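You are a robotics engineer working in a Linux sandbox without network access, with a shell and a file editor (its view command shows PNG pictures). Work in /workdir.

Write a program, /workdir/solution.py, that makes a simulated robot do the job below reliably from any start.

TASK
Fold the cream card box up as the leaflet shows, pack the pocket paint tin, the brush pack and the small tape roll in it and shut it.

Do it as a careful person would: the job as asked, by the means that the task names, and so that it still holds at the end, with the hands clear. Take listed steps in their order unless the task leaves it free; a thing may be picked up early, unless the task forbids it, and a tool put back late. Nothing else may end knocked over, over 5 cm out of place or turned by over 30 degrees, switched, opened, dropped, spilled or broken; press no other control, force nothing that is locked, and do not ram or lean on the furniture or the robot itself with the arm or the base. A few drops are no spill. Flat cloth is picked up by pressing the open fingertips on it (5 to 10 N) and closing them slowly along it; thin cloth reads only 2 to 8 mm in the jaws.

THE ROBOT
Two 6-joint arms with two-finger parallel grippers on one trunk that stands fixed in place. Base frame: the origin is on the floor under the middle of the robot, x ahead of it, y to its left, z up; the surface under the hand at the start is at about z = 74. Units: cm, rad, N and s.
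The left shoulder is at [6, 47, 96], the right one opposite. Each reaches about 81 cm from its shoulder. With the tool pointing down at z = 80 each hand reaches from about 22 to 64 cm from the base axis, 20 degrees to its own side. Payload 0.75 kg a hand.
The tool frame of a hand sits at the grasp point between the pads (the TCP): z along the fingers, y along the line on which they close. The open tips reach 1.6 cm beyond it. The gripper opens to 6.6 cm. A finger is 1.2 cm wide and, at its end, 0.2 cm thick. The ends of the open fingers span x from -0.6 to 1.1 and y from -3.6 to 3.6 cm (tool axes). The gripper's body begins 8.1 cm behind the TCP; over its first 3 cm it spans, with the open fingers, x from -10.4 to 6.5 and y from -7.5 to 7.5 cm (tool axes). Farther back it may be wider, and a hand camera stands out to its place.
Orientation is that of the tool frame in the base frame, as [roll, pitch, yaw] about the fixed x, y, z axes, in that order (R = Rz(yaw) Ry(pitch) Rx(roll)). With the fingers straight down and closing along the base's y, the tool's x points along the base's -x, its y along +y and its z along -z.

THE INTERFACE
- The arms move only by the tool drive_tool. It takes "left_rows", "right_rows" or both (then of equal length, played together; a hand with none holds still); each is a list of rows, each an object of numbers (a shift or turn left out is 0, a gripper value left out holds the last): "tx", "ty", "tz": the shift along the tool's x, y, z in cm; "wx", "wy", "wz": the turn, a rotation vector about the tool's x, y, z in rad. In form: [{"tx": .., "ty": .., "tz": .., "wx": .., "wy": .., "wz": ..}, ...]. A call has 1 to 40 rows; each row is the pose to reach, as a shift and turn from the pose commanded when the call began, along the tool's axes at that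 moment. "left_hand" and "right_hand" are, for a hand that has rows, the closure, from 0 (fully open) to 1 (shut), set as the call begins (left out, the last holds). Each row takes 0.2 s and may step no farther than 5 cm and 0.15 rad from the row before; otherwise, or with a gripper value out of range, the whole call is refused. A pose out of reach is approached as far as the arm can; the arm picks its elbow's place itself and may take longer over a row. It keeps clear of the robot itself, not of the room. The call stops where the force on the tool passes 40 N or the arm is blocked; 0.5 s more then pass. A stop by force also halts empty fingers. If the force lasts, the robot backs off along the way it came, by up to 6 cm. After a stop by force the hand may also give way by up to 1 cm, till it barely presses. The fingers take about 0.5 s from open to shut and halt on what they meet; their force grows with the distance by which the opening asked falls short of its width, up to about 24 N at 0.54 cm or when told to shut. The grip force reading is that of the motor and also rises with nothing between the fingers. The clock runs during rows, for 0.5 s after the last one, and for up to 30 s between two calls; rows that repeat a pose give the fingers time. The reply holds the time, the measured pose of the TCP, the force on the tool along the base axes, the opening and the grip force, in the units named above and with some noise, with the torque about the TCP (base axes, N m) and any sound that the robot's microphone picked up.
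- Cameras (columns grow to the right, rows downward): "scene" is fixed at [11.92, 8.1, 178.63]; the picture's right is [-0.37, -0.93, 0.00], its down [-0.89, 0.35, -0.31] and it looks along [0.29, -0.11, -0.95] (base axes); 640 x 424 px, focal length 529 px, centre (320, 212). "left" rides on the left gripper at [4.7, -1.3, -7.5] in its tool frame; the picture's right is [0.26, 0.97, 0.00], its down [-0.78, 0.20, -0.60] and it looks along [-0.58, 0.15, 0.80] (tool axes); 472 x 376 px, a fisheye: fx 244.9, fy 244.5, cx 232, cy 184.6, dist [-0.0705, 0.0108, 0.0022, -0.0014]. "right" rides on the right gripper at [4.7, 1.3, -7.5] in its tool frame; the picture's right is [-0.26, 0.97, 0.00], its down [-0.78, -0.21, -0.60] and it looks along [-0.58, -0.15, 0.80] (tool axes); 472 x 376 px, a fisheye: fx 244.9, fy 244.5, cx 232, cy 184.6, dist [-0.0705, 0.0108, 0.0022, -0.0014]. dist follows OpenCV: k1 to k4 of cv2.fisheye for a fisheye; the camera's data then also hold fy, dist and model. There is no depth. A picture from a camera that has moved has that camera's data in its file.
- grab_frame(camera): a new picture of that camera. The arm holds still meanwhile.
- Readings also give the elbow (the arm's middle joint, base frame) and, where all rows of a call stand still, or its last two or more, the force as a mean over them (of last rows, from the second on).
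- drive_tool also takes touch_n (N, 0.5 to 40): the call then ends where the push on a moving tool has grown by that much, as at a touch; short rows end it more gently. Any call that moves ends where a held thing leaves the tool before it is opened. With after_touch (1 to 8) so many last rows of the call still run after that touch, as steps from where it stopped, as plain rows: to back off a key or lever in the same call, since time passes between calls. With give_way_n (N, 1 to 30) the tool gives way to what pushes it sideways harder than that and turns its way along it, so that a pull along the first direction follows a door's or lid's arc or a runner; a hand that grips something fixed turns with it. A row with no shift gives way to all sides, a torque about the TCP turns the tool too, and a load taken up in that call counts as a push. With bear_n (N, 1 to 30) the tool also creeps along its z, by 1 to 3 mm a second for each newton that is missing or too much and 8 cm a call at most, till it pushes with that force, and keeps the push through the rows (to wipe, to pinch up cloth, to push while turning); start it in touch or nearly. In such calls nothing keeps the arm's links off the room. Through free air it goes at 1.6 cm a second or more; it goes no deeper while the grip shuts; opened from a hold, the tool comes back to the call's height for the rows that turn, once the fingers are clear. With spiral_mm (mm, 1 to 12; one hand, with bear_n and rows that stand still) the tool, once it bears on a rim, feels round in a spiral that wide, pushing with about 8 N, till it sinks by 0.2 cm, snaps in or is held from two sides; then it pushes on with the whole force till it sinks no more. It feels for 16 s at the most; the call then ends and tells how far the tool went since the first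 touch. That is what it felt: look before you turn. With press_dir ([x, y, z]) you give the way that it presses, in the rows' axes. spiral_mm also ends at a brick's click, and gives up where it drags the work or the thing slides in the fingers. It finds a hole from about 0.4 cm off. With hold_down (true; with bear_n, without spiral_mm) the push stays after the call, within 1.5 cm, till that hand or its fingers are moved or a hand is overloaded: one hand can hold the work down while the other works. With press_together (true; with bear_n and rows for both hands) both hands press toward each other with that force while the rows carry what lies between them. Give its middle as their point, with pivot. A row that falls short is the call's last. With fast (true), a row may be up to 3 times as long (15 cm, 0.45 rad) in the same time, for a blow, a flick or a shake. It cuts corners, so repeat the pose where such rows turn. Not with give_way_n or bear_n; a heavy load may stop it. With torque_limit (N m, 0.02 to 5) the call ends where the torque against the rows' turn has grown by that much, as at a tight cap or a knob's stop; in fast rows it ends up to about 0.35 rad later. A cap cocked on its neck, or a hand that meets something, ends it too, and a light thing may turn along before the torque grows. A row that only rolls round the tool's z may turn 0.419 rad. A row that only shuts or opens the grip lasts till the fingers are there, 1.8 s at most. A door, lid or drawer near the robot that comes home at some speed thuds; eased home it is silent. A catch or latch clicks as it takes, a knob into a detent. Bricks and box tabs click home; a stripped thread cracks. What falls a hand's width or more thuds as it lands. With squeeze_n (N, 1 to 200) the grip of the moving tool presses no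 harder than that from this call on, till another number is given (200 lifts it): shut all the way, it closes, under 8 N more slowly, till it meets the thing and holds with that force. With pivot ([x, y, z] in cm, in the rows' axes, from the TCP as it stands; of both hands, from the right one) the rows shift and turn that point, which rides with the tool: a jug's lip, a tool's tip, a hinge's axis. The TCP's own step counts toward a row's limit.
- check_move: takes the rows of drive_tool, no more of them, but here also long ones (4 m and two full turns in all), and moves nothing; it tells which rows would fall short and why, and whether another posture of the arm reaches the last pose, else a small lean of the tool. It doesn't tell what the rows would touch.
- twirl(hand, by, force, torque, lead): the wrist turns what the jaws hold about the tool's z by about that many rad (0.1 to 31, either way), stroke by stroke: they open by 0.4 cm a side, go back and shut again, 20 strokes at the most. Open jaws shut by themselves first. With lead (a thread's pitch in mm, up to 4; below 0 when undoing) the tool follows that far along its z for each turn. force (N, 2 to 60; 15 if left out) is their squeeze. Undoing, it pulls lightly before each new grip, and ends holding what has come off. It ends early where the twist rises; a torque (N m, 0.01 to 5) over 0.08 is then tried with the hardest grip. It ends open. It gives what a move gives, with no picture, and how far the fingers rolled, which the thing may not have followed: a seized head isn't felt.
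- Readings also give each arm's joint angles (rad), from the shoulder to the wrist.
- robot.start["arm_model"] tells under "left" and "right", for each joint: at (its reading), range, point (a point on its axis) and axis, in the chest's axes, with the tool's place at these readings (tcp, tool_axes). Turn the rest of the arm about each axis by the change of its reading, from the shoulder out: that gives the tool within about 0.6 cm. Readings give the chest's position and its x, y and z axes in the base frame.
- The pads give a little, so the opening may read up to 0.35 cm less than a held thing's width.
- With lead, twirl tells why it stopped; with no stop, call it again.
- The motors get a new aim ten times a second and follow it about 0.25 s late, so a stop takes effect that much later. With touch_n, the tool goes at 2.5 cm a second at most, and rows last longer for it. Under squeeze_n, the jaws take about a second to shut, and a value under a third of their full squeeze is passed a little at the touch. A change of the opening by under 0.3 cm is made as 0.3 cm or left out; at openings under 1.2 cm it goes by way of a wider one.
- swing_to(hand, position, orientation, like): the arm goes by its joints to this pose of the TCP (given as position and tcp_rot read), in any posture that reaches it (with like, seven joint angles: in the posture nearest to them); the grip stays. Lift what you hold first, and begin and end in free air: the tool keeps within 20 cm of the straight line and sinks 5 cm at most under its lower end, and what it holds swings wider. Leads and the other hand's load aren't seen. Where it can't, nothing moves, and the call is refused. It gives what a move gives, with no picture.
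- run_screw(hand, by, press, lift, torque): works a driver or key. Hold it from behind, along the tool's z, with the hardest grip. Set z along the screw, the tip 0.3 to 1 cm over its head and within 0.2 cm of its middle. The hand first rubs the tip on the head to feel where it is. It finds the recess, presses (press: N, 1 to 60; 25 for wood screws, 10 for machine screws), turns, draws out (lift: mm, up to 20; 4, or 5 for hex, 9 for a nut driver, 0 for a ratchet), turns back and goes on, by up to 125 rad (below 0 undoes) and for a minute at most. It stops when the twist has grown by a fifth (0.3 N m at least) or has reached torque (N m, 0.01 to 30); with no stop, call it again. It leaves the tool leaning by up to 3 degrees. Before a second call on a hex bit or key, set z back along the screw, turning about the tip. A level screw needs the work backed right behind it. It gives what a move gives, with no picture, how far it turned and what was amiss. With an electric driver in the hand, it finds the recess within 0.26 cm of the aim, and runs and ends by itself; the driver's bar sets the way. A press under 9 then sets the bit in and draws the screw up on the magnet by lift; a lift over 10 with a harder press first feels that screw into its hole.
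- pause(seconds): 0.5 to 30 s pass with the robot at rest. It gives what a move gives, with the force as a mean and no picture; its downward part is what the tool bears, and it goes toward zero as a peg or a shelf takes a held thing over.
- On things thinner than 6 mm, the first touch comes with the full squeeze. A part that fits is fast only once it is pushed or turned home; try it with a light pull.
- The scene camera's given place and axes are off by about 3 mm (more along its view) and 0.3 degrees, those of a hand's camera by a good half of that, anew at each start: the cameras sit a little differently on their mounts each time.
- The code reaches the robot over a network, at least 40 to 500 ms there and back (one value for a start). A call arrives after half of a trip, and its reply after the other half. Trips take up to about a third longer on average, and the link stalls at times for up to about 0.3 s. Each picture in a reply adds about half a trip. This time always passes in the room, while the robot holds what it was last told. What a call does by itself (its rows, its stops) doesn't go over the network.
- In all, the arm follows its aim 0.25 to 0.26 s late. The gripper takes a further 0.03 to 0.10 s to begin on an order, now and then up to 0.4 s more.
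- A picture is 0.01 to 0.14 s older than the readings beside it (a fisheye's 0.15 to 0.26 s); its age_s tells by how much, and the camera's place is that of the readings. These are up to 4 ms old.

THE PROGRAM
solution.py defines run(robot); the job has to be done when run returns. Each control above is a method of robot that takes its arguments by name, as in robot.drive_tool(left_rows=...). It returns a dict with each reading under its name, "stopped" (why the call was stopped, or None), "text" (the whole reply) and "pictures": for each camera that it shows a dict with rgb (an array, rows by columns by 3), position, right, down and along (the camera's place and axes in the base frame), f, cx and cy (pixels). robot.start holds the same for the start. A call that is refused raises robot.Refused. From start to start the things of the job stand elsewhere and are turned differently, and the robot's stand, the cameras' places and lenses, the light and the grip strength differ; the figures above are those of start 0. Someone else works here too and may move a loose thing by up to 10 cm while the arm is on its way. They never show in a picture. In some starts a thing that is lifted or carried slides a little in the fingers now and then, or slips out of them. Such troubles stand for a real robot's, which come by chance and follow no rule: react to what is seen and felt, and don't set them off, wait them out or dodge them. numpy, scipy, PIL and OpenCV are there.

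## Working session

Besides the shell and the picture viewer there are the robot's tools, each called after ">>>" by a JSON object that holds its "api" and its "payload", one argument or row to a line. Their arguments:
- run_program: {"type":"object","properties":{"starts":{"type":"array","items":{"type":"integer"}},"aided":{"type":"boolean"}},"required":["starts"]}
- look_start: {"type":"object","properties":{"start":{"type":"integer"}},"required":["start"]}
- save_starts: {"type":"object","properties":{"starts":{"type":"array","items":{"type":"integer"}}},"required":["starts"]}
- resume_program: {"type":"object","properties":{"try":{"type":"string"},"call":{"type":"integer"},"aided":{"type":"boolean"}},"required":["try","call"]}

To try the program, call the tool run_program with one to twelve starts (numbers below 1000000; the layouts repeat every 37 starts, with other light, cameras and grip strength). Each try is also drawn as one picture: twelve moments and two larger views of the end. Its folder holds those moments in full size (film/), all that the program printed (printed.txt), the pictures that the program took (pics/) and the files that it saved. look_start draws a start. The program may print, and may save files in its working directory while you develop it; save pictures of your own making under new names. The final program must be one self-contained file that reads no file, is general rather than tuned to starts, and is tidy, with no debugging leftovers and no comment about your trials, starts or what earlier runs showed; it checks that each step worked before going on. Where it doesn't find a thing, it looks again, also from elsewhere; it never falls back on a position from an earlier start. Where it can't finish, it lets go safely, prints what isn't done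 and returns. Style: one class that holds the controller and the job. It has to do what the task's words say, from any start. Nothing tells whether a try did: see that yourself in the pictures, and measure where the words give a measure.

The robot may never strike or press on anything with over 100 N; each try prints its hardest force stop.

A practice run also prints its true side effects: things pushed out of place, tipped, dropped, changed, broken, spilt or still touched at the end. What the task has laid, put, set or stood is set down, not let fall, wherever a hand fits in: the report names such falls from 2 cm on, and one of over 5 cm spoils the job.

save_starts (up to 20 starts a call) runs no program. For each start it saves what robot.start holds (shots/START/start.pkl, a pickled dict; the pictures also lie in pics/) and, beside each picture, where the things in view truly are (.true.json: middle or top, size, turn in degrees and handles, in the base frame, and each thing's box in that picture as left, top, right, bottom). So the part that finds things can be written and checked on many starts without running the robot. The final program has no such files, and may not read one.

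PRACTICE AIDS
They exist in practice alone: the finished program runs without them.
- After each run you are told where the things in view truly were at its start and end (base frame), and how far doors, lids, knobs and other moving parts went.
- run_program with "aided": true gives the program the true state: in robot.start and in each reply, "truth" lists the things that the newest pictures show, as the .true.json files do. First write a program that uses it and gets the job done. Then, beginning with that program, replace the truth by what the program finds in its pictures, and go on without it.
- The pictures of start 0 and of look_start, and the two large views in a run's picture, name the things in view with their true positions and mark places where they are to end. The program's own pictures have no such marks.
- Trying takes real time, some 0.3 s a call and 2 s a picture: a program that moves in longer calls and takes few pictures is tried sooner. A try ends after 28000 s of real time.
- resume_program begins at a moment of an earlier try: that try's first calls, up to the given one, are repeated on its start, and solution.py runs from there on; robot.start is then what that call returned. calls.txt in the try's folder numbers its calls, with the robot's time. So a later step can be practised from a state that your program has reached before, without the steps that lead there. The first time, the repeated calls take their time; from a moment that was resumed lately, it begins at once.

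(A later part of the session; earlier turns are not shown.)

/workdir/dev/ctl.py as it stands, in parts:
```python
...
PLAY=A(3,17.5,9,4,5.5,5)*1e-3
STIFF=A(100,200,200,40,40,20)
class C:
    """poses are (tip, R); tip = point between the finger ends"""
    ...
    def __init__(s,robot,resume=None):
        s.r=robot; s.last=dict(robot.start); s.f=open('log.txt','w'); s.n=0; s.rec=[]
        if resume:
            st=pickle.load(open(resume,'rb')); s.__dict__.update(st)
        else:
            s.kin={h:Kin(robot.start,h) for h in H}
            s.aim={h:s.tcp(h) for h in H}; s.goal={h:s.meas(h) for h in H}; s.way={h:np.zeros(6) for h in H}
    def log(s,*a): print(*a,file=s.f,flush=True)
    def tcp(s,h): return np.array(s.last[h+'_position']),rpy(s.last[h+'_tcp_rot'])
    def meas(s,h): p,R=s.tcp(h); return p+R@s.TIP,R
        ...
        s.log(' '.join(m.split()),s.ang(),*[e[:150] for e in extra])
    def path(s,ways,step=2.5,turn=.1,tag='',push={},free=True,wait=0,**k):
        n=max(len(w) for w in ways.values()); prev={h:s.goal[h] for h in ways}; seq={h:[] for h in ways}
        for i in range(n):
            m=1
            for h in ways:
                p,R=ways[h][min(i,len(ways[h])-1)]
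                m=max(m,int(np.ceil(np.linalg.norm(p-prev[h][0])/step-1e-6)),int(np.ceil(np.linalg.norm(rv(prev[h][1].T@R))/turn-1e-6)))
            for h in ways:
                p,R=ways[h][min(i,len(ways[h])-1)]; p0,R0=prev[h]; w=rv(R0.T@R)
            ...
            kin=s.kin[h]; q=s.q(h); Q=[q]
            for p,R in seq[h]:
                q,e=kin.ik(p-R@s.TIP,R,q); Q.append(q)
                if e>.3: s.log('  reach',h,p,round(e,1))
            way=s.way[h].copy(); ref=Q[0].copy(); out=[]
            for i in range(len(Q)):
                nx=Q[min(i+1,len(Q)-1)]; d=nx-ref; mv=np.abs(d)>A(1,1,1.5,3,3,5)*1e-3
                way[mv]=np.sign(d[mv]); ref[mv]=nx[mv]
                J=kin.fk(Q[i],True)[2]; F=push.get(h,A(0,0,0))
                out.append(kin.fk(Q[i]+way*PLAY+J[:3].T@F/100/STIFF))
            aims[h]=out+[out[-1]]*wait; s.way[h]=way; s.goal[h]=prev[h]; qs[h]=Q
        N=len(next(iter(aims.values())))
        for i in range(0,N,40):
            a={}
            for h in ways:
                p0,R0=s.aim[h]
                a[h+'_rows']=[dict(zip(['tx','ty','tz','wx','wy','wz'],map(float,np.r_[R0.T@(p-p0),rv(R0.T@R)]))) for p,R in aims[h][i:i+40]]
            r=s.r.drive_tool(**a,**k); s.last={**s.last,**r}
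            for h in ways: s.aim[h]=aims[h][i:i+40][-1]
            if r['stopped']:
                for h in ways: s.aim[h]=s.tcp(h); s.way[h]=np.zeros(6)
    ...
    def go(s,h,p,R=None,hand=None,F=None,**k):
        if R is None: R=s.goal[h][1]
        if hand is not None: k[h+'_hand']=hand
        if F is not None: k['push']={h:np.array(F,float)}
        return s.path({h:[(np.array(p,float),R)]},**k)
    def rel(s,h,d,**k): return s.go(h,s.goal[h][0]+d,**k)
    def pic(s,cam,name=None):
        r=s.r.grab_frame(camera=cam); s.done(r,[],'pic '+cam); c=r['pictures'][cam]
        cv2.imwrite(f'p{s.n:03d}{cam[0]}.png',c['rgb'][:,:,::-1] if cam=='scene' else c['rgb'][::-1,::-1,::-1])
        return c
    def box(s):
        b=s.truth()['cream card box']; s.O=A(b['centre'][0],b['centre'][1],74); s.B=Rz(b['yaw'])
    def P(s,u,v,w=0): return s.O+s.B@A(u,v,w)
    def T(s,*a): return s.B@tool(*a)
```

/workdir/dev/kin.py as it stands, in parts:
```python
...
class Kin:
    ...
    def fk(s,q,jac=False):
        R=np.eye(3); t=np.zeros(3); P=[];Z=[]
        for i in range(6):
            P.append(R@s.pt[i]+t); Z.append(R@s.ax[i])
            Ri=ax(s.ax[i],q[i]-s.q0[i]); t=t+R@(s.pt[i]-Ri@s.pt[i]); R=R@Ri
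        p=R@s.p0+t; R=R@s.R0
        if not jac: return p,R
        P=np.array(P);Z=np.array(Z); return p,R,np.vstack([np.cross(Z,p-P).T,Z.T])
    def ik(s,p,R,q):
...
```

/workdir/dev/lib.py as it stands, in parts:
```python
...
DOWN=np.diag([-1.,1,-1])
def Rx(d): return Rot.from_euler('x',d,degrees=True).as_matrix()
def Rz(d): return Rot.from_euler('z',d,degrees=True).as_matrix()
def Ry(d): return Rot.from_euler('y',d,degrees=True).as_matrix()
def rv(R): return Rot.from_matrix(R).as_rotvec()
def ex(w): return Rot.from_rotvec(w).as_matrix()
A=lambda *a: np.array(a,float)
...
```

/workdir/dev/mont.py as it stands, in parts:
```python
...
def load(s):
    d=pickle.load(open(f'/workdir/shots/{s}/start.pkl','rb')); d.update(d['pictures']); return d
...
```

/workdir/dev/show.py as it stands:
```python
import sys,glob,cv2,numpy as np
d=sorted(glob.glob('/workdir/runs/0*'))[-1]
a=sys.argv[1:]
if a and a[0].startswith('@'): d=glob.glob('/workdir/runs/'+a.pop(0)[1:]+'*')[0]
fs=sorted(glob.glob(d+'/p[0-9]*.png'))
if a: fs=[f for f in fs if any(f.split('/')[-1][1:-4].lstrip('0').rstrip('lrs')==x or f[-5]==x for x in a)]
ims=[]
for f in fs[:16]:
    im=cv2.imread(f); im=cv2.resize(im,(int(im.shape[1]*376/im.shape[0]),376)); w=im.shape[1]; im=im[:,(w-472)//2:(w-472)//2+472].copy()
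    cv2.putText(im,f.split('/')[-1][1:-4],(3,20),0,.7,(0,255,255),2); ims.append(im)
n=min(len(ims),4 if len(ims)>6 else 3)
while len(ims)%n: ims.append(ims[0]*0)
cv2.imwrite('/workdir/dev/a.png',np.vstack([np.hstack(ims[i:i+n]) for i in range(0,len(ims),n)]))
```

View /workdir/dev/a.png

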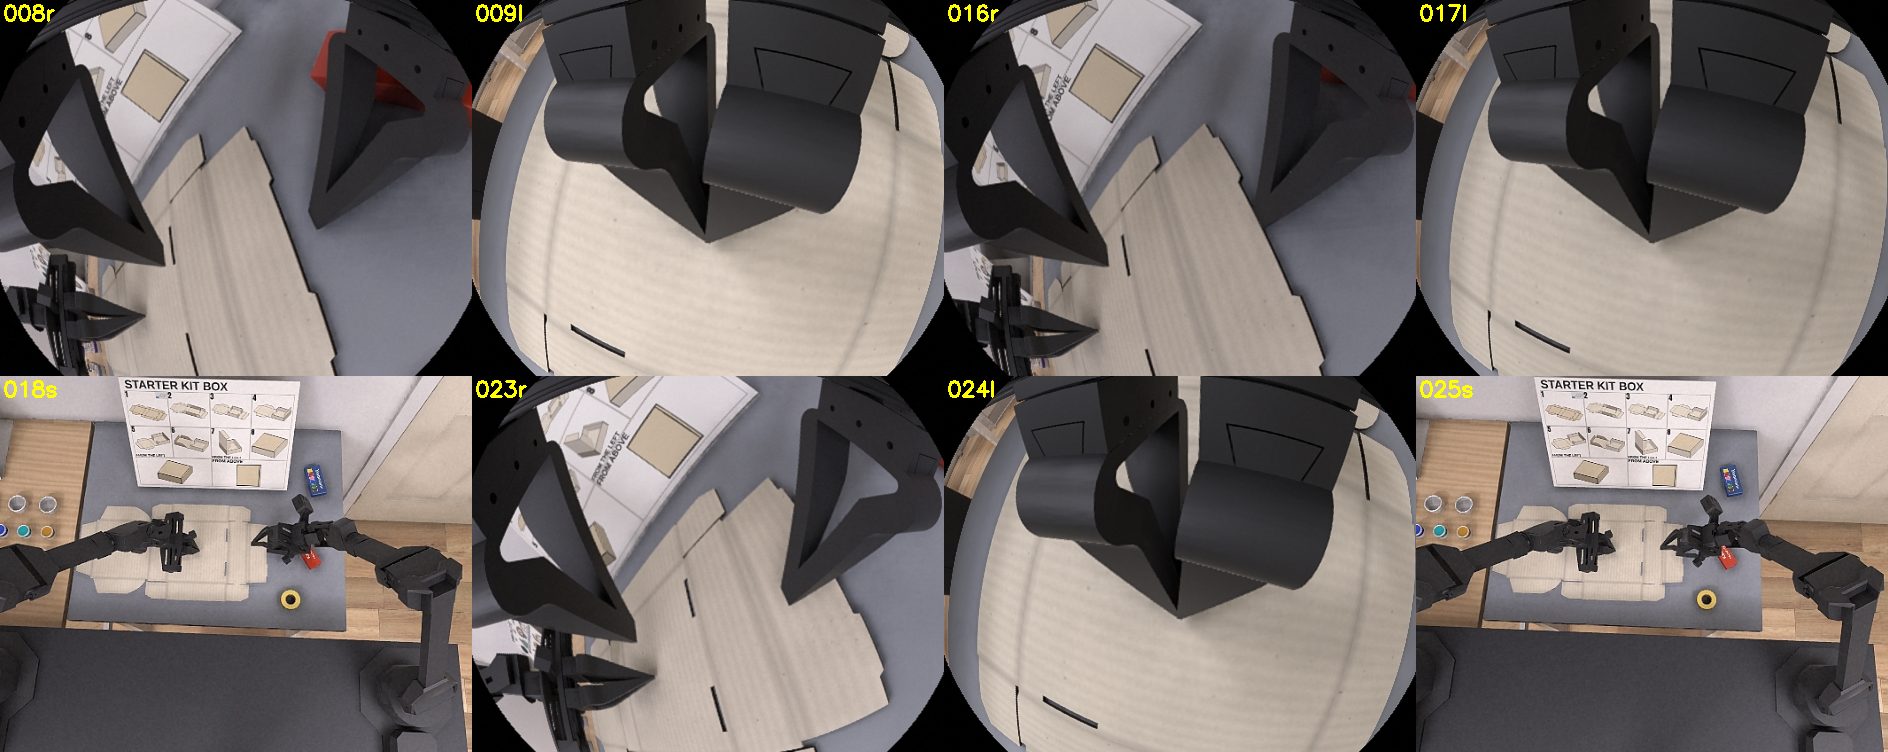

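```bash
cd /workdir; cat > solution.py <<'E'
import sys,time; sys.path.insert(0,'/workdir/dev')
from ctl import *
def run(robot):
    c=C(robot); c.box(); P=c.P
    c.go('left',P(1,5,6),c.T(35,100,90),hand=1.0)
    c.go('left',P(1,5,1.5),step=1)
    c.go('left',P(1,5,0.3),step=.4,F=(0,0,-10))
    R=c.B@Ry(-12)@Rx(15)@Rz(90)@DOWN; off=R@A(0,3.3,0)
    c.log(off,R[:,2])
    v=-3
    c.go('right',P(-15,v,8)-off,R)
    c.go('right',P(-14.7,v,1.2)-off,step=1)
    c.go('right',P(-14.7,v,0)-off,step=.4,F=(0,0,-1))
    z=c.meas('right')[0][2]+off[2]-74
    c.pic('right')
    c.go('right',P(-13.4,v,z)-off,step=.3,F=(3,0,0))
    c.pic('right')
    for a in [8,16,24,35,50,65]:
        t=np.radians(a)
        c.go('right',P(-8.65-4.75*np.cos(t),v,z+4.75*np.sin(t))-off,step=.2,F=(4*np.cos(t),0,-3*np.sin(t)))
    c.pic('right'); c.pic('left')
    c.go('right',P(-9,v,3.5)-off,step=.3)
    c.pic('right'); c.pic('left')
    c.go('right',P(-14,v,3.5)-off,step=.5)
    c.pic('right'); c.pic('left');c.pic('scene')
E
```

```text
(no output)
```

>>> {"api": "run_program", "payload": {
  "starts": [13],
  "aided": true
}}

```text
start 13: the program ran to its end; ended at 43 s after 24 calls; force stops 0; side effects: kit box is still touched; picture: runs/008_start13/film.png
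truly, at the start (base frame, cm): cream card box middle [39.9, 2.0, 74.1], turned 0.0 degrees; pocket paint tin middle [62.4, -29.0, 74.8], turned -166.0 degrees; cream card box inside top [39.9, 2.2, 74.3], turned 0.0 degrees; brush pack middle [41.8, -26.2, 74.8], turned 32.0 degrees; small tape roll middle [28.0, -22.1, 74.9], turned 157.0 degrees; cream card box left side middle [28.8, 2.1, 74.1], turned to 0.0 degrees (shut 90.0, open 0.0); cream card box front wall middle [39.9, -8.6, 74.1], turned to -0.0 degrees (shut 90.0, open 0.0); cream card box back wall middle [39.9, 12.7, 74.1], turned to -0.0 degrees (shut 90.0, open 0.0); cream card box left front ear middle [28.8, -8.7, 74.1], turned to -0.0 degrees (shut 90.0, open 0.0); cream card box left back ear middle [28.8, 12.7, 74.1], turned to 0.0 degrees (shut 90.0, open 0.0); cream card box wall top middle [39.9, -11.4, 74.1], turned to -0.0 degrees (shut 90.0, open 0.0); cream card box right side middle [51.0, 2.0, 74.1], turned to 0.0 degrees (shut 90.0, open 0.0); cream card box inner wall middle [39.9, -14.1, 74.1], turned to 0.0 degrees (shut 90.0, open 0.0); cream card box right front ear middle [51.0, -8.7, 74.1], turned to -0.0 degrees (shut 90.0, open 0.0); cream card box right back ear middle [51.0, 12.6, 74.1], turned to 0.0 degrees (shut 90.0, open 0.0); cream card box lid middle [40.0, 22.8, 74.1], turned to 0.0 degrees (shut 90.0, open 0.0)
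truly, at the end (base frame, cm): cream card box middle [40.6, 1.6, 74.1], turned 1.0 degrees; pocket paint tin middle [62.4, -29.0, 74.8], turned -166.0 degrees; cream card box inside top [40.6, 1.8, 74.3], turned 1.0 degrees; brush pack middle [41.8, -26.2, 74.8], turned 32.0 degrees; small tape roll middle [28.0, -22.1, 74.9], turned 157.0 degrees; cream card box back wall middle [40.5, 12.3, 74.2], turned to 0.0 degrees (shut 90.0, open 0.0); cream card box left side middle [29.5, 1.5, 74.2], turned to 1.1 degrees (shut 90.0, open 0.0); cream card box left front ear middle [29.7, -9.3, 74.2], turned to 0.0 degrees (shut 90.0, open 0.0); cream card box right back ear middle [51.6, 12.4, 74.2], turned to 0.0 degrees (shut 90.0, open 0.0); cream card box right side middle [51.8, 1.8, 74.2], turned to 0.0 degrees (shut 90.0, open 0.0); cream card box left back ear middle [29.4, 12.0, 74.2], turned to 0.0 degrees (shut 90.0, open 0.0); cream card box lid middle [40.3, 22.4, 74.2], turned to -0.0 degrees (shut 90.0, open 0.0); cream card box front wall middle [40.8, -9.0, 74.2], turned to 0.0 degrees (shut 90.0, open 0.0); cream card box wall top middle [40.8, -11.8, 74.2], turned to -0.0 degrees (shut 90.0, open 0.0); cream card box right lid wing middle [50.4, 22.8, 74.2], turned to 0.0 degrees (shut 90.0, open 0.0); cream card box inner wall middle [40.9, -14.5, 74.2], turned to -0.0 degrees (shut 90.0, open 0.0)
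truly, parts that move: cream card box left side turns from 90 (shut) to 0 (open) degrees: 0 at the start, 0 to 1.4 on the way, 1.1 at the end; cream card box front wall turns from 90 (shut) to 0 (open) degrees: -0 at the start, -0 to -0 on the way, 0 at the end; cream card box back wall turns from 90 (shut) to 0 (open) degrees: -0 at the start, -0 to -0 on the way, 0 at the end; cream card box left front ear turns from 90 (shut) to 0 (open) degrees: -0 at the start, -0 to -0 on the way, 0 at the end; cream card box left back ear turns from 90 (shut) to 0 (open) degrees: 0 at the start, 0 to 0 on the way, 0 at the end; cream card box wall top turns from 90 (shut) to 0 (open) degrees: -0 at the start, -0 to -0 on the way, -0 at the end; cream card box right side turns from 90 (shut) to 0 (open) degrees: 0 at the start, 0 to 0 on the way, 0 at the end; cream card box inner wall turns from 90 (shut) to 0 (open) degrees: 0 at the start, 0 to 0 on the way, -0 at the end
```

```bash
cd /workdir/dev; ./lg; python3 show.py
```

```text
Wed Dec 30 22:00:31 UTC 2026
/workdir/runs/008_start13
#1 l[0.75 4.96 5.51] e[-0.25 -0.04 -0.49] F[ 1 -2 2] g0.0 B[39.9,2.0,74.1],0.0,0
#2 l[1.17 4.83 1.86] e[ 0.17 -0.17 0.36] F[-4 5 4] g0.0 B[39.9,2.0,74.1],0.0,0
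#3 l[0.66 5.29 0.22] e[-0.34 0.29 -0.08] F[-10 8 19] g0.0 B[40.2,1.8,74.1],0.0,0
[-3.23  0.   -0.69] [ 0.2   0.26 -0.94]
#4 r[-11.68 -3.44 7.94] e[ 0.09 -0.44 -0.74] F[-3 -8 2] g6.6 B[40.2,1.7,74.1],0.0,0
#5 r[-11.39 -3.24 1.56] e[ 0.09 -0.24 -0.32] F[0 0 4] g6.6 B[40.3,1.7,74.1],0.0,0
#6 r[-11.5 -3.17 1.09] e[-0.02 -0.17 0.4 ] F[-2 -7 22] g6.6 B[40.3,1.7,74.1],0.0,0
#7 pic right B[40.3,1.7,74.1],0.0,0
#8 r[-10.13 -2.94 1.08] e[ 0.04 0.06 -0. ] F[-10 -11 5] g6.6 B[40.4,1.7,74.1],0.0,0
#9 pic right B[40.4,1.7,74.1],0.0,0
#10 r[-9.95 -3.28 1.27] e[ 0.18 -0.28 -0.47] F[ 1 7 -6] g6.6 ls=1B[40.5,1.7,74.1],1.0,0
#11 r[-9.01 -3.32 2.33] e[ 0.98 -0.32 -0.07] F[-1 -1 -5] g6.6 ls=1B[40.6,1.7,74.1],1.0,0
#12 r[-8.64 -3.44 2.84] e[ 1.12 -0.44 -0.18] F[ 0 -2 -6] g6.6 ls=1B[40.6,1.7,74.1],1.0,0
#13 r[-8.46 -3.38 3.48] e[ 0.86 -0.38 -0.33] F[-1 1 -6] g6.6 ls=1B[40.6,1.7,74.1],1.0,0
#14 r[-7.99 -3.4 4.22] e[ 0.48 -0.4 -0.5 ] F[-1 -1 -7] g6.6 ls=1B[40.6,1.7,74.1],1.0,0
#15 r[-7.1 -3.48 4.81] e[ 0.33 -0.48 -0.58] F[-2 -2 -6] g6.6 ls=1B[40.6,1.7,74.1],1.0,0
#16 pic right ls=1B[40.6,1.7,74.1],1.0,0
#17 pic left ls=1B[40.6,1.7,74.1],1.0,0
#18 r[-5.71 -2.89 4.19] e[0.06 0.11 0. ] F[-6 -8 3] g6.6 ls=1B[40.6,1.6,74.1],1.0,0
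#19 pic right ls=1B[40.6,1.6,74.1],1.0,0
#20 pic left ls=1B[40.6,1.6,74.1],1.0,0
#21 r[-10.78 -3.12 3.95] e[-0. -0.12 -0.23] F[ 5 10 -4] g6.6 ls=1B[40.6,1.6,74.1],1.0,0
#22 pic right ls=1B[40.6,1.6,74.1],1.0,0
#23 pic left ls=1B[40.6,1.6,74.1],1.0,0
#24 pic scene ls=1B[40.6,1.6,74.1],1.0,0
```

View /workdir/dev/a.png

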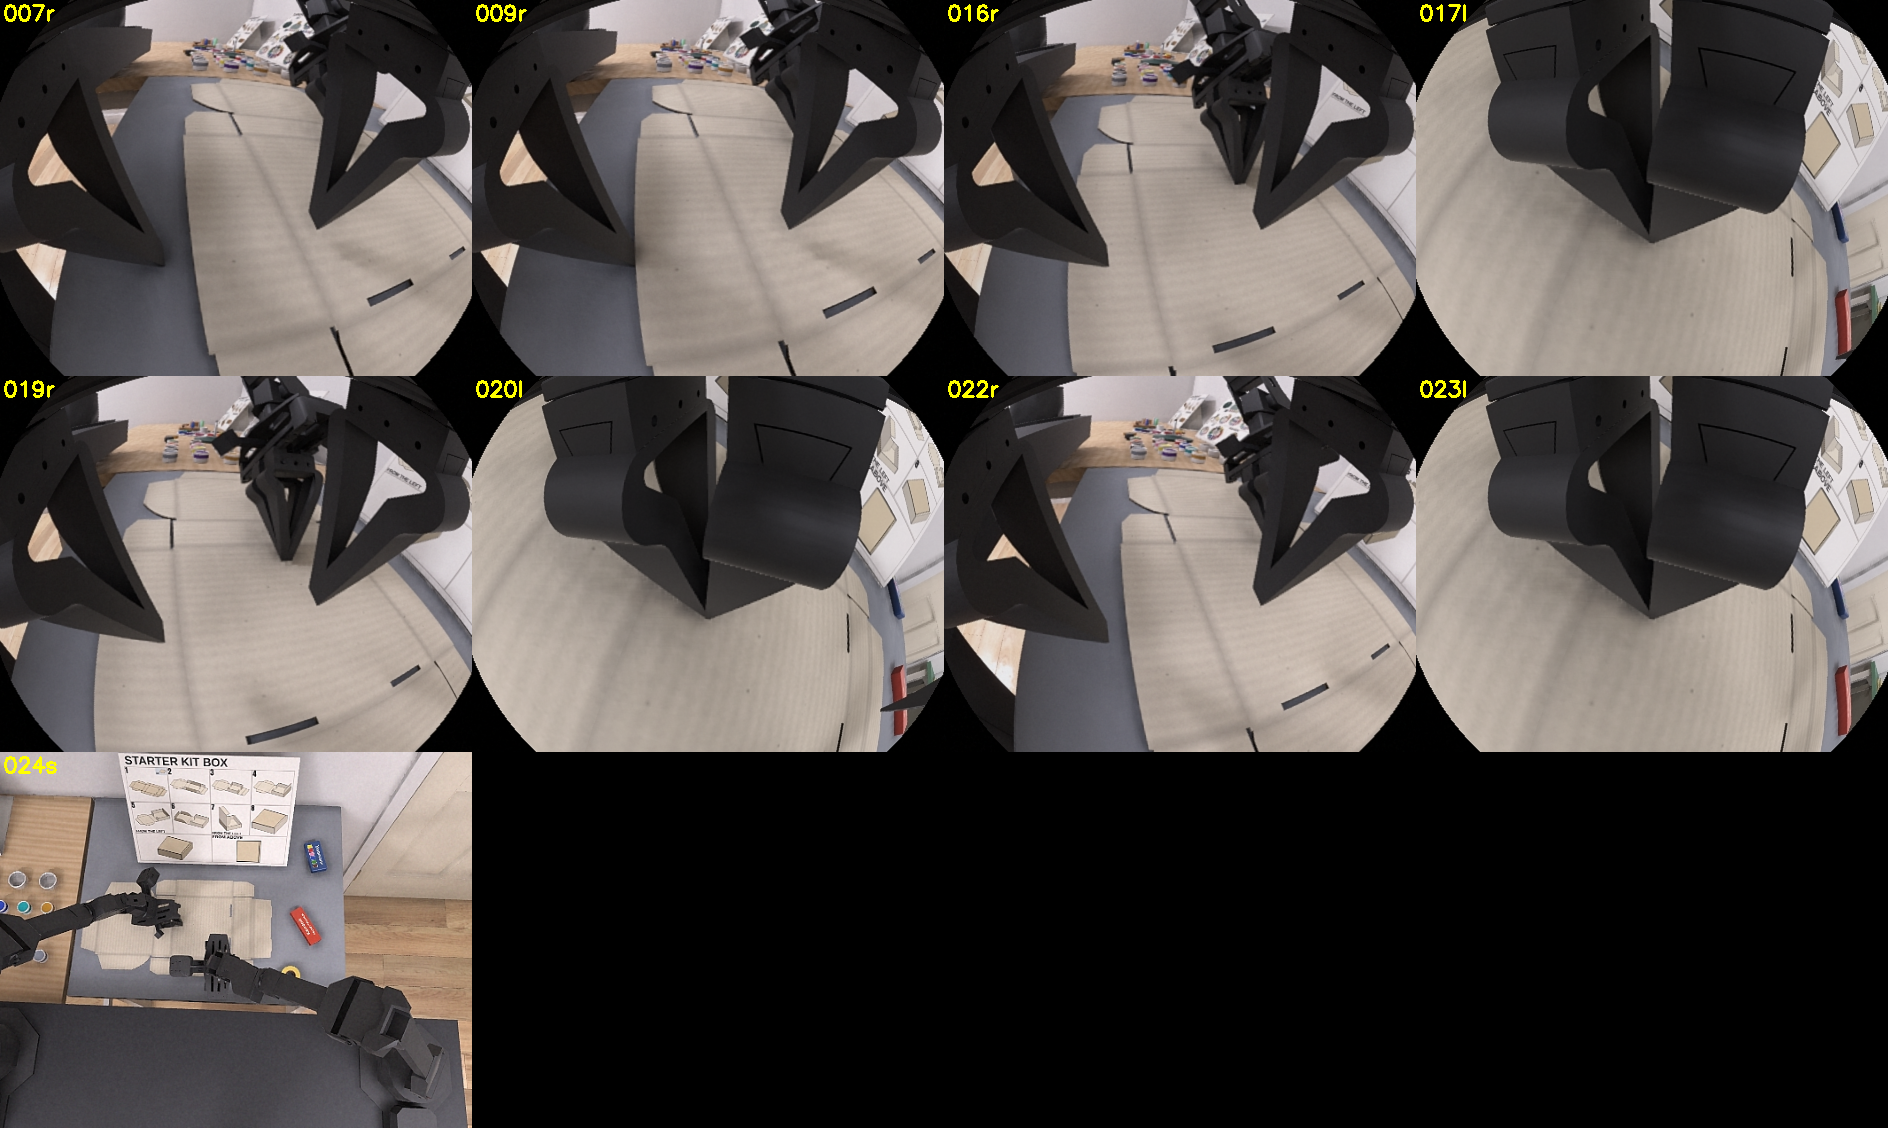

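```bash
cd /workdir; cat > solution.py <<'E'
import sys,time; sys.path.insert(0,'/workdir/dev')
from ctl import *
def run(robot):
    c=C(robot); c.box(); P=c.P
    c.go('left',P(1,4,6),c.T(30,100,90),hand=1.0)
    c.go('left',P(1,4,1.5),step=1)
    c.go('left',P(1,4,0.3),step=.4,F=(-3,0,-18))
    R=c.B@Ry(-8)@Rx(5)@Rz(90)@DOWN; off=R@A(0,3.3,0)
    v=-5
    c.box()
    c.go('right',P(-15,v,8)-off,R)
    c.go('right',P(-14.3,v,1.2)-off,step=1)
    c.go('right',P(-14.3,v,0.3)-off,step=.4,F=(0,0,-1))
    z=c.meas('right')[0][2]+off[2]-74
    c.box()
    c.go('right',P(-13.6,v,z)-off,step=.3,F=(10,0,0))
    c.pic('right')
    u=(c.B.T@(c.meas('right')[0]+off-c.O))[0]; r=-8.65-u
    for a in [2,5,8,12,18,26,35,50,65]:
        t=np.radians(a)
        c.go('right',P(-8.65-r*np.cos(t),v,z+r*np.sin(t))-off,step=.15,F=(10*np.cos(t),0,-6*np.sin(t)))
        if a in(8,26): c.pic('right')
    c.pic('right')
    c.go('right',P(-9,v,3.5)-off,step=.3)
    c.pic('right')
    c.go('right',P(-14,v,3.5)-off,step=.5)
    c.pic('right')
E
```

```text
(no output)
```

>>> {"api": "run_program", "payload": {
  "starts": [13],
  "aided": true
}}

```text
start 13: the program crashed; ended at 5 s after 3 calls; force stops 0; side effects: none; picture: runs/009_start13/film.png
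truly, at the start (base frame, cm): cream card box middle [39.9, 2.0, 74.1], turned 0.0 degrees; pocket paint tin middle [62.4, -29.0, 74.8], turned -166.0 degrees; cream card box inside top [39.9, 2.2, 74.3], turned 0.0 degrees; brush pack middle [41.8, -26.2, 74.8], turned 32.0 degrees; small tape roll middle [28.0, -22.1, 74.9], turned 157.0 degrees; cream card box left side middle [28.8, 2.1, 74.1], turned to 0.0 degrees (shut 90.0, open 0.0); cream card box front wall middle [39.9, -8.6, 74.1], turned to -0.0 degrees (shut 90.0, open 0.0); cream card box back wall middle [39.9, 12.7, 74.1], turned to -0.0 degrees (shut 90.0, open 0.0); cream card box left front ear middle [28.8, -8.7, 74.1], turned to -0.0 degrees (shut 90.0, open 0.0); cream card box left back ear middle [28.8, 12.7, 74.1], turned to 0.0 degrees (shut 90.0, open 0.0); cream card box wall top middle [39.9, -11.4, 74.1], turned to -0.0 degrees (shut 90.0, open 0.0); cream card box right side middle [51.0, 2.0, 74.1], turned to 0.0 degrees (shut 90.0, open 0.0); cream card box inner wall middle [39.9, -14.1, 74.1], turned to 0.0 degrees (shut 90.0, open 0.0); cream card box right front ear middle [51.0, -8.7, 74.1], turned to -0.0 degrees (shut 90.0, open 0.0); cream card box right back ear middle [51.0, 12.6, 74.1], turned to 0.0 degrees (shut 90.0, open 0.0); cream card box lid middle [40.0, 22.8, 74.1], turned to 0.0 degrees (shut 90.0, open 0.0)
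truly, at the end (base frame, cm): cream card box middle [39.9, 2.0, 74.1], turned 0.0 degrees; pocket paint tin middle [62.4, -29.0, 74.8], turned -166.0 degrees; cream card box inside top [39.9, 2.2, 74.3], turned 0.0 degrees; brush pack middle [41.8, -26.2, 74.8], turned 32.0 degrees; small tape roll middle [28.0, -22.1, 74.9], turned 157.0 degrees; cream card box back wall middle [39.9, 12.7, 74.1], turned to -0.0 degrees (shut 90.0, open 0.0); cream card box right side middle [51.0, 2.0, 74.1], turned to 0.0 degrees (shut 90.0, open 0.0); cream card box right back ear middle [51.0, 12.6, 74.1], turned to 0.0 degrees (shut 90.0, open 0.0); cream card box left side middle [28.8, 2.1, 74.1], turned to 0.0 degrees (shut 90.0, open 0.0); cream card box left back ear middle [28.8, 12.7, 74.1], turned to 0.0 degrees (shut 90.0, open 0.0); cream card box front wall middle [39.9, -8.6, 74.1], turned to -0.0 degrees (shut 90.0, open 0.0); cream card box lid middle [40.0, 22.8, 74.1], turned to 0.0 degrees (shut 90.0, open 0.0); cream card box right front ear middle [51.0, -8.7, 74.1], turned to -0.0 degrees (shut 90.0, open 0.0); cream card box right lid wing middle [50.0, 23.1, 74.1], turned to 0.0 degrees (shut 90.0, open 0.0); cream card box wall top middle [39.9, -11.4, 74.1], turned to -0.0 degrees (shut 90.0, open 0.0); cream card box left lid wing middle [29.9, 23.1, 74.1], turned to 0.0 degrees (shut 90.0, open 0.0)
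truly, parts that move: cream card box left side turns from 90 (shut) to 0 (open) degrees: 0 at the start, 0 to 0 on the way, 0 at the end; cream card box front wall turns from 90 (shut) to 0 (open) degrees: -0 at the start, -0 to -0 on the way, -0 at the end; cream card box back wall turns from 90 (shut) to 0 (open) degrees: -0 at the start, -0 to -0 on the way, -0 at the end; cream card box left front ear turns from 90 (shut) to 0 (open) degrees: -0 at the start, -0 to -0 on the way, -0 at the end; cream card box left back ear turns from 90 (shut) to 0 (open) degrees: 0 at the start, 0 to 0 on the way, 0 at the end; cream card box wall top turns from 90 (shut) to 0 (open) degrees: -0 at the start, -0 to -0 on the way, -0 at the end; cream card box right side turns from 90 (shut) to 0 (open) degrees: 0 at the start, 0 to 0 on the way, 0 at the end; cream card box inner wall turns from 90 (shut) to 0 (open) degrees: 0 at the start, 0 to 0 on the way, 0 at the end
Traceback (most recent call last):
  File "solution.py", line 7, in run
    c.go('left',P(1,4,0.3),step=.4,F=(-3,0,-18))
    ~~~~^^^^^^^^^^^^^^^^^^^^^^^^^^^^^^^^^^^^^^^^
  File "/workdir/dev/ctl.py", line 83, in go
    return s.path({h:[(np.array(p,float),R)]},**k)
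           ~~~~~~^^^^^^^^^^^^^^^^^^^^^^^^^^^^^^^^^
  File "/workdir/dev/ctl.py", line 66, in path
    r=s.r.drive_tool(**a,**k); s.last={**s.last,**r}
Refused: row 1 steps farther than a row can; nothing moved
```

```bash
cd /workdir/dev; ./lg; python3 show.py
```

```text
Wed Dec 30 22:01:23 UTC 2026
/workdir/runs/009_start13
#1 l[0.73 3.95 5.57] e[-0.27 -0.05 -0.43] F[ 1 -2 3] g0.0 B[39.9,2.0,74.1],0.0,0
#2 l[1.14 3.87 1.86] e[ 0.14 -0.13 0.36] F[-5 5 4] g0.0 B[39.9,2.0,74.1],0.0,0Traceback (most recent call last):
  File "/workdir/dev/show.py", line 12, in <module>
    while len(ims)%n: ims.append(ims[0]*0)
          ~~~~~~~~^~
ZeroDivisionError: integer modulo by zero
```

View /workdir/dev/a.png

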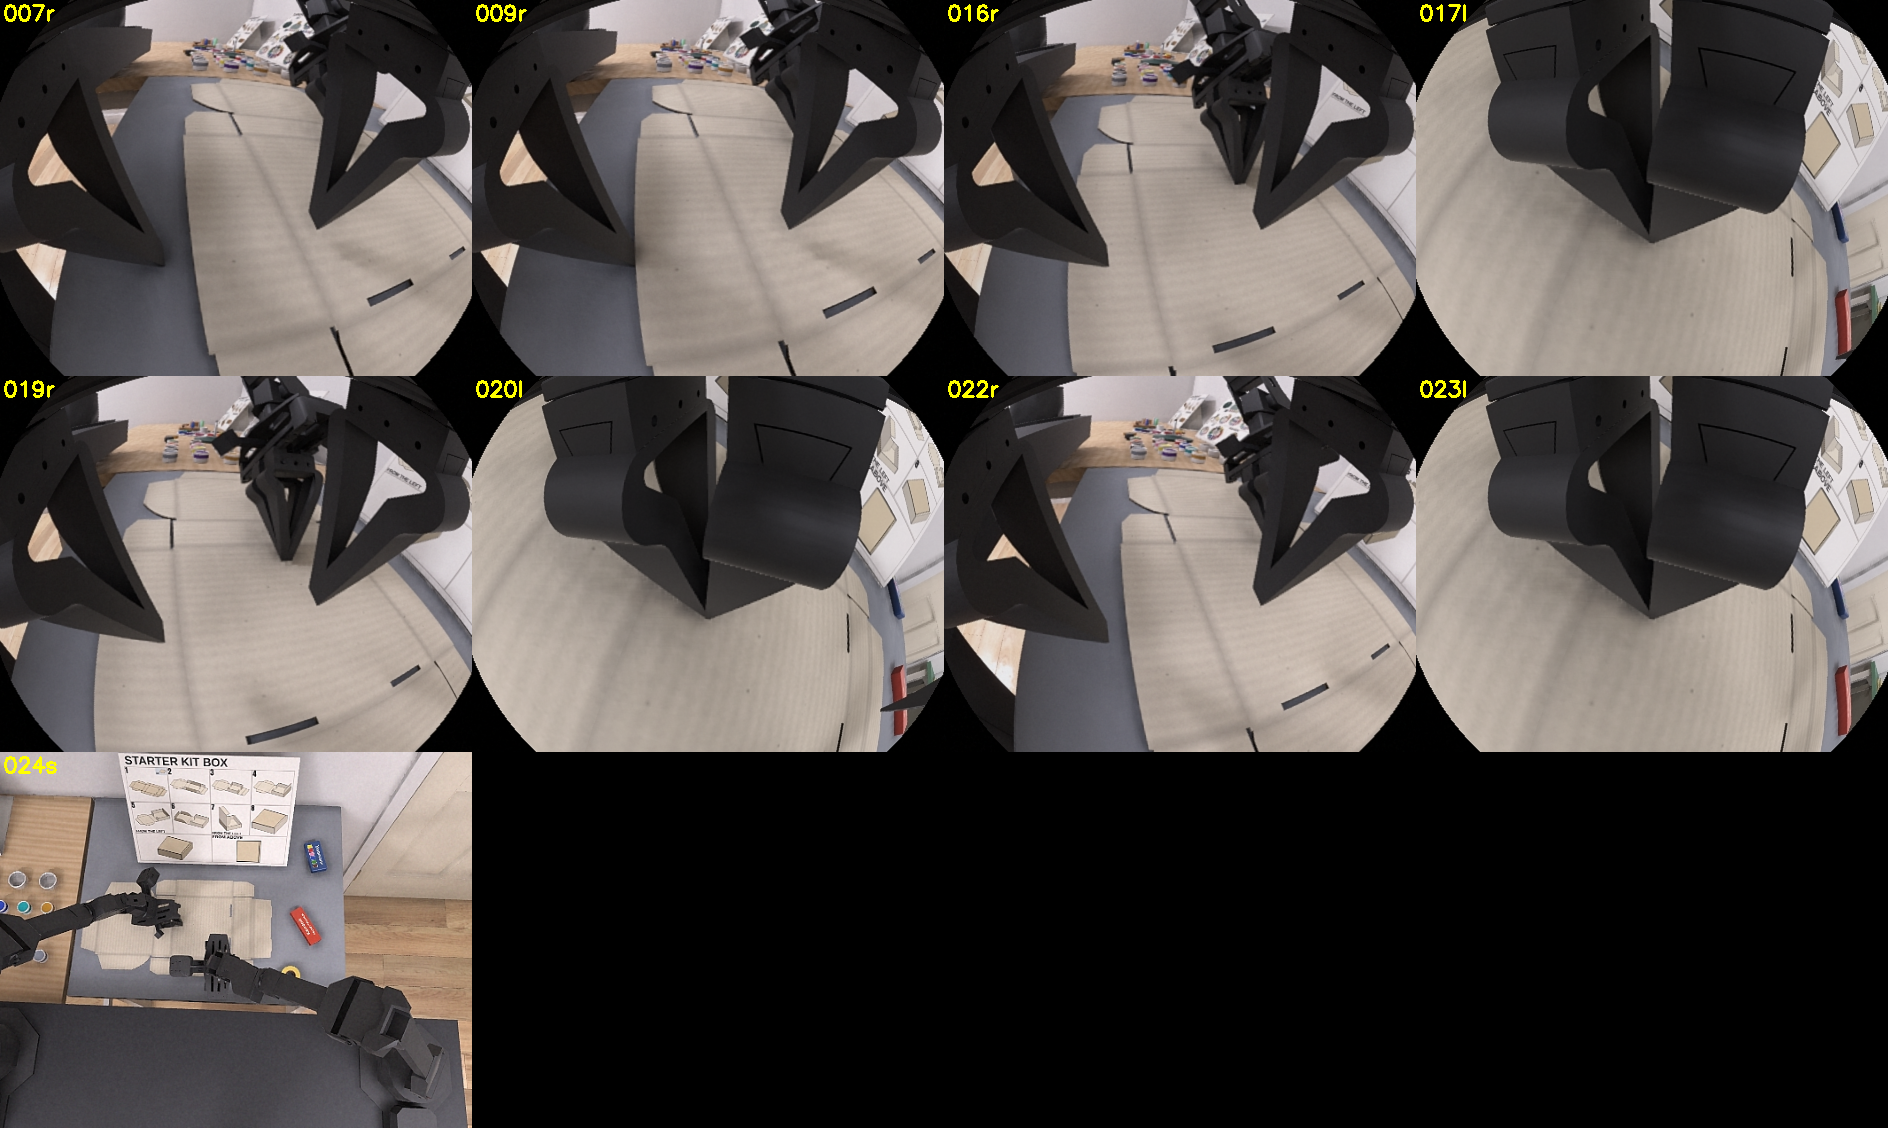

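```bash
cd /workdir/dev; cat > ident3.py <<'E'
import pickle,glob,sys,numpy as np
from kin import *
np.set_printoptions(precision=2,suppress=True,linewidth=200)
d='/workdir/runs/006_start13'
st=pickle.load(open(d+'/start.pkl','rb')); rec=pickle.load(open(d+'/rec.pkl','rb'))
for L in (0.,0.02,0.05,0.1,0.2,1):
 for h in ('left','right'):
    k=Kin(st,h); M=[];Y=[]
    for r,cmd,tag in rec:
        q=np.array(r[h+'_joint angles'])[k.idx]
        qm,_=k.ik(np.array(r[h+'_position']),Rot.from_euler('xyz',r[h+'_tcp_rot']).as_matrix(),q)
        qc,e=k.ik(*cmd[h],q); J=k.fk(qm,True)[2]; J[:3]/=100; J[3:]*=L
        G=-np.linalg.solve(J@J.T+1e-3*np.eye(6),J)[:3]
        M.append(np.hstack([G*(qc-qm),G])); Y.append(r[h+'_force'])
    M=np.vstack(M);Y=np.hstack(Y); x=np.linalg.lstsq(M,Y,rcond=None)[0]
    print(L,h,x[:6],'res',np.std(M@x-Y).round(2))
E
python3 ident3.py
```

```text
0.0 left [  77.33   60.83  287.25   62.55  105.66 8677.66] res 1.79
0.0 right [   114.17     83.61    208.64    218.39     80.63 114992.72] res 1.89
0.02 left [ 67.47  69.1  251.59  81.78 140.44  69.92] res 1.63
0.02 right [103.82  87.18 198.44 243.62 109.23 160.73] res 1.73
0.05 left [ 67.21  81.15 163.52  12.97  89.76   9.43] res 1.44
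0.05 right [ 67.89  93.35 145.08  44.07  72.3  -27.45] res 1.57
0.1 left [ 65.39  85.88 118.98   6.84  36.55   1.08] res 1.51
0.1 right [ 60.08  94.73 122.04   8.31  26.66 -23.57] res 1.53
0.2 left [ 68.27  86.22 106.19   9.6   21.19  -7.7 ] res 1.53
0.2 right [ 56.46  94.64 113.56  12.09  13.89 -19.05] res 1.51
1 left [ 68.03  86.19 101.49   9.04  16.12  -9.2 ] res 1.53
1 right [ 53.32  94.98 108.74   8.63  11.08 -12.94] res 1.49
```

```bash
cd /workdir/dev; python3 - <<'E'
s=open('ctl.py').read()
s=s.replace("STIFF=A(100,200,200,40,40,20)","STIFF=A(50,250,220,12,37,10)")
s=s.replace("s.way={h:np.zeros(6) for h in H}\n","s.way={h:np.zeros(6) for h in H}; s.force={h:np.zeros(3) for h in H}\n",1)
s=s.replace("J=kin.fk(Q[i],True)[2]; F=push.get(h,A(0,0,0))","J=kin.fk(Q[i],True)[2]; F=s.force[h]+(push.get(h,A(0,0,0))-s.force[h])*min(1,i/min(len(Q)-1,ramp))")
s=s.replace("free=True,wait=0,**k):","free=True,wait=0,ramp=99,least=1,**k):")
s=s.replace("            m=1\n","            m=least\n")
s=s.replace("s.way[h]=way; s.goal[h]=prev[h]","s.way[h]=way; s.force[h]=F; s.goal[h]=prev[h]")
s=s.replace("        N=len(next(iter(aims.values())))\n","""        fine={h:[] for h in ways}; prev=dict(s.aim)
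        for i in range(len(aims[h])):
            m=max(max(int(np.linalg.norm(aims[h][i][0]-prev[h][0])/4.8),int(np.linalg.norm(rv(prev[h][1].T@aims[h][i][1]))/.145)) for h in ways)+1
            for h in ways:
                p0,R0=prev[h]; p,R=prev[h]=aims[h][i]; w=rv(R0.T@R)
                fine[h]+=[(p0+(p-p0)*(j+1)/m,R0@ex(w*(j+1)/m)) for j in range(m)]
        aims=fine
        N=len(next(iter(aims.values())))
""")
s=s.replace("    def rel(s,h,d","""    def joints(s,h,dq):
        kin=s.kin[h]; qa=kin.ik(*s.aim[h],s.q(h))[0]; p0,R0=s.aim[h]; rows=[]
        for f in (.25,.5,.75,1,1,1,1):
            p,R=kin.fk(qa+f*dq); rows.append(dict(zip(['tx','ty','tz','wx','wy','wz'],map(float,np.r_[R0.T@(p-p0),rv(R0.T@R)]))))
        r=s.r.drive_tool(**{h+'_rows':rows}); s.aim[h]=(p,R); s.last={**s.last,**r}; s.n+=1
        q=s.q(h); J=kin.fk(q,True)[2]
        return qa+dq-q,-(J.T@np.r_[np.array(r[h+'_mean force'])/100,r[h+'_wrist_torque']]),q
    def rel(s,h,d""")
open('ctl.py','w').write(s)
E
cd ..; cat > solution.py <<'E'
import sys,time; sys.path.insert(0,'/workdir/dev')
from ctl import *
def run(robot):
    c=C(robot); c.box(); P=c.P
    c.go('left',P(1,4,6),c.T(30,100,90),hand=1.0)
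    c.go('left',P(1,4,1.5),step=1)
    c.go('left',P(1,4,0.3),step=.4,F=(0,0,-2))
    c.rel('left',A(0,0,0),F=(0,0,-16),least=4)
    for j,a in enumerate([.03,.012,.012,.08,.025]):
        o=[c.joints('left',np.eye(6)[j]*a*s) for s in (1,-2,1)]
        de=o[0][0]-o[1][0]; dt=o[0][1]-o[1][1]
        c.log(j,'de',de*1e3,'dtau',dt,'K',round(dt[j]/de[j]))
    R=c.B@Ry(-8)@Rx(5)@Rz(90)@DOWN; off=R@A(0,3.3,0)
    v=-5
    c.go('right',P(-15,v,8)-off,R)
    c.box()
    c.go('right',P(-14.3,v,1.2)-off,step=1)
    c.go('right',P(-14.3,v,0.3)-off,step=.4,F=(0,0,-1))
    z=c.meas('right')[0][2]+off[2]-74
    c.go('right',P(-13.6,v,z)-off,step=.3,F=(2,0,-1))
    c.go('right',P(-13.6,v,z)-off,least=5,F=(9,0,0))
    c.box(); c.pic('right')
    u=(c.B.T@(c.meas('right')[0]+off-c.O))[0]; r=-8.65-u
    for a in [2,5,8,12,18,26,35,50,65]:
        t=np.radians(a)
        c.go('right',P(-8.65-r*np.cos(t),v,z+r*np.sin(t))-off,step=.15,F=(9*np.cos(t),0,-6*np.sin(t)))
        if a in(8,26): c.pic('right')
    c.pic('right')
    c.go('right',P(-9,v,3.5)-off,step=.3)
    c.pic('right')
    c.go('right',P(-14,v,3.5)-off,step=.5)
    c.pic('right')
E
```

```text
(no output)
```

>>> {"api": "run_program", "payload": {
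  "starts": [13],
  "aided": true
}}

```text
start 13: the program ran to its end; ended at 91 s after 41 calls; force stops 0; side effects: kit box is still touched; picture: runs/010_start13/film.png
truly, at the start (base frame, cm): cream card box middle [39.9, 2.0, 74.1], turned 0.0 degrees; pocket paint tin middle [62.4, -29.0, 74.8], turned -166.0 degrees; cream card box inside top [39.9, 2.2, 74.3], turned 0.0 degrees; brush pack middle [41.8, -26.2, 74.8], turned 32.0 degrees; small tape roll middle [28.0, -22.1, 74.9], turned 157.0 degrees; cream card box left side middle [28.8, 2.1, 74.1], turned to 0.0 degrees (shut 90.0, open 0.0); cream card box front wall middle [39.9, -8.6, 74.1], turned to -0.0 degrees (shut 90.0, open 0.0); cream card box back wall middle [39.9, 12.7, 74.1], turned to -0.0 degrees (shut 90.0, open 0.0); cream card box left front ear middle [28.8, -8.7, 74.1], turned to -0.0 degrees (shut 90.0, open 0.0); cream card box left back ear middle [28.8, 12.7, 74.1], turned to 0.0 degrees (shut 90.0, open 0.0); cream card box wall top middle [39.9, -11.4, 74.1], turned to -0.0 degrees (shut 90.0, open 0.0); cream card box right side middle [51.0, 2.0, 74.1], turned to 0.0 degrees (shut 90.0, open 0.0); cream card box inner wall middle [39.9, -14.1, 74.1], turned to 0.0 degrees (shut 90.0, open 0.0); cream card box right front ear middle [51.0, -8.7, 74.1], turned to -0.0 degrees (shut 90.0, open 0.0); cream card box right back ear middle [51.0, 12.6, 74.1], turned to 0.0 degrees (shut 90.0, open 0.0); cream card box lid middle [40.0, 22.8, 74.1], turned to 0.0 degrees (shut 90.0, open 0.0)
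truly, at the end (base frame, cm): cream card box middle [43.1, 3.6, 74.1], turned 20.0 degrees; pocket paint tin middle [62.4, -29.0, 74.8], turned -166.0 degrees; cream card box inside top [43.0, 3.7, 74.3], turned 20.0 degrees; brush pack middle [41.8, -26.2, 74.8], turned 32.0 degrees; small tape roll middle [28.0, -22.1, 74.9], turned 157.0 degrees; cream card box back wall middle [39.5, 13.6, 74.1], turned to 0.0 degrees (shut 90.0, open 0.0); cream card box left side middle [32.7, -0.2, 74.1], turned to 0.0 degrees (shut 90.0, open 0.0); cream card box left front ear middle [36.4, -10.3, 74.2], turned to -0.0 degrees (shut 90.0, open 0.0); cream card box right side middle [53.6, 7.4, 74.2], turned to 0.0 degrees (shut 90.0, open 0.0); cream card box right back ear middle [49.9, 17.3, 74.2], turned to 0.0 degrees (shut 90.0, open 0.0); cream card box left back ear middle [29.1, 9.7, 74.2], turned to 0.2 degrees (shut 90.0, open 0.0); cream card box front wall middle [46.7, -6.4, 74.2], turned to 0.0 degrees (shut 90.0, open 0.0); cream card box wall top middle [47.7, -9.0, 74.2], turned to 0.0 degrees (shut 90.0, open 0.0); cream card box lid middle [36.0, 23.0, 74.1], turned to -0.0 degrees (shut 90.0, open 0.0); cream card box inner wall middle [48.6, -11.6, 74.2], turned to 0.0 degrees (shut 90.0, open 0.0); cream card box right front ear middle [57.2, -2.7, 74.2], turned to 0.1 degrees (shut 90.0, open 0.0)
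truly, parts that move: cream card box left side turns from 90 (shut) to 0 (open) degrees: 0 at the start, 0 to 0.1 on the way, 0 at the end; cream card box front wall turns from 90 (shut) to 0 (open) degrees: -0 at the start, -0 to -0 on the way, 0 at the end; cream card box back wall turns from 90 (shut) to 0 (open) degrees: -0 at the start, -0 to 0.1 on the way, 0 at the end; cream card box left front ear turns from 90 (shut) to 0 (open) degrees: -0 at the start, -0 to -0 on the way, -0 at the end; cream card box left back ear turns from 90 (shut) to 0 (open) degrees: 0 at the start, 0 to 0.2 on the way, 0.2 at the end; cream card box wall top turns from 90 (shut) to 0 (open) degrees: -0 at the start, -0 to -0 on the way, 0 at the end; cream card box right side turns from 90 (shut) to 0 (open) degrees: 0 at the start, 0 to 0 on the way, 0 at the end; cream card box inner wall turns from 90 (shut) to 0 (open) degrees: 0 at the start, 0 to 0 on the way, 0 at the end
```

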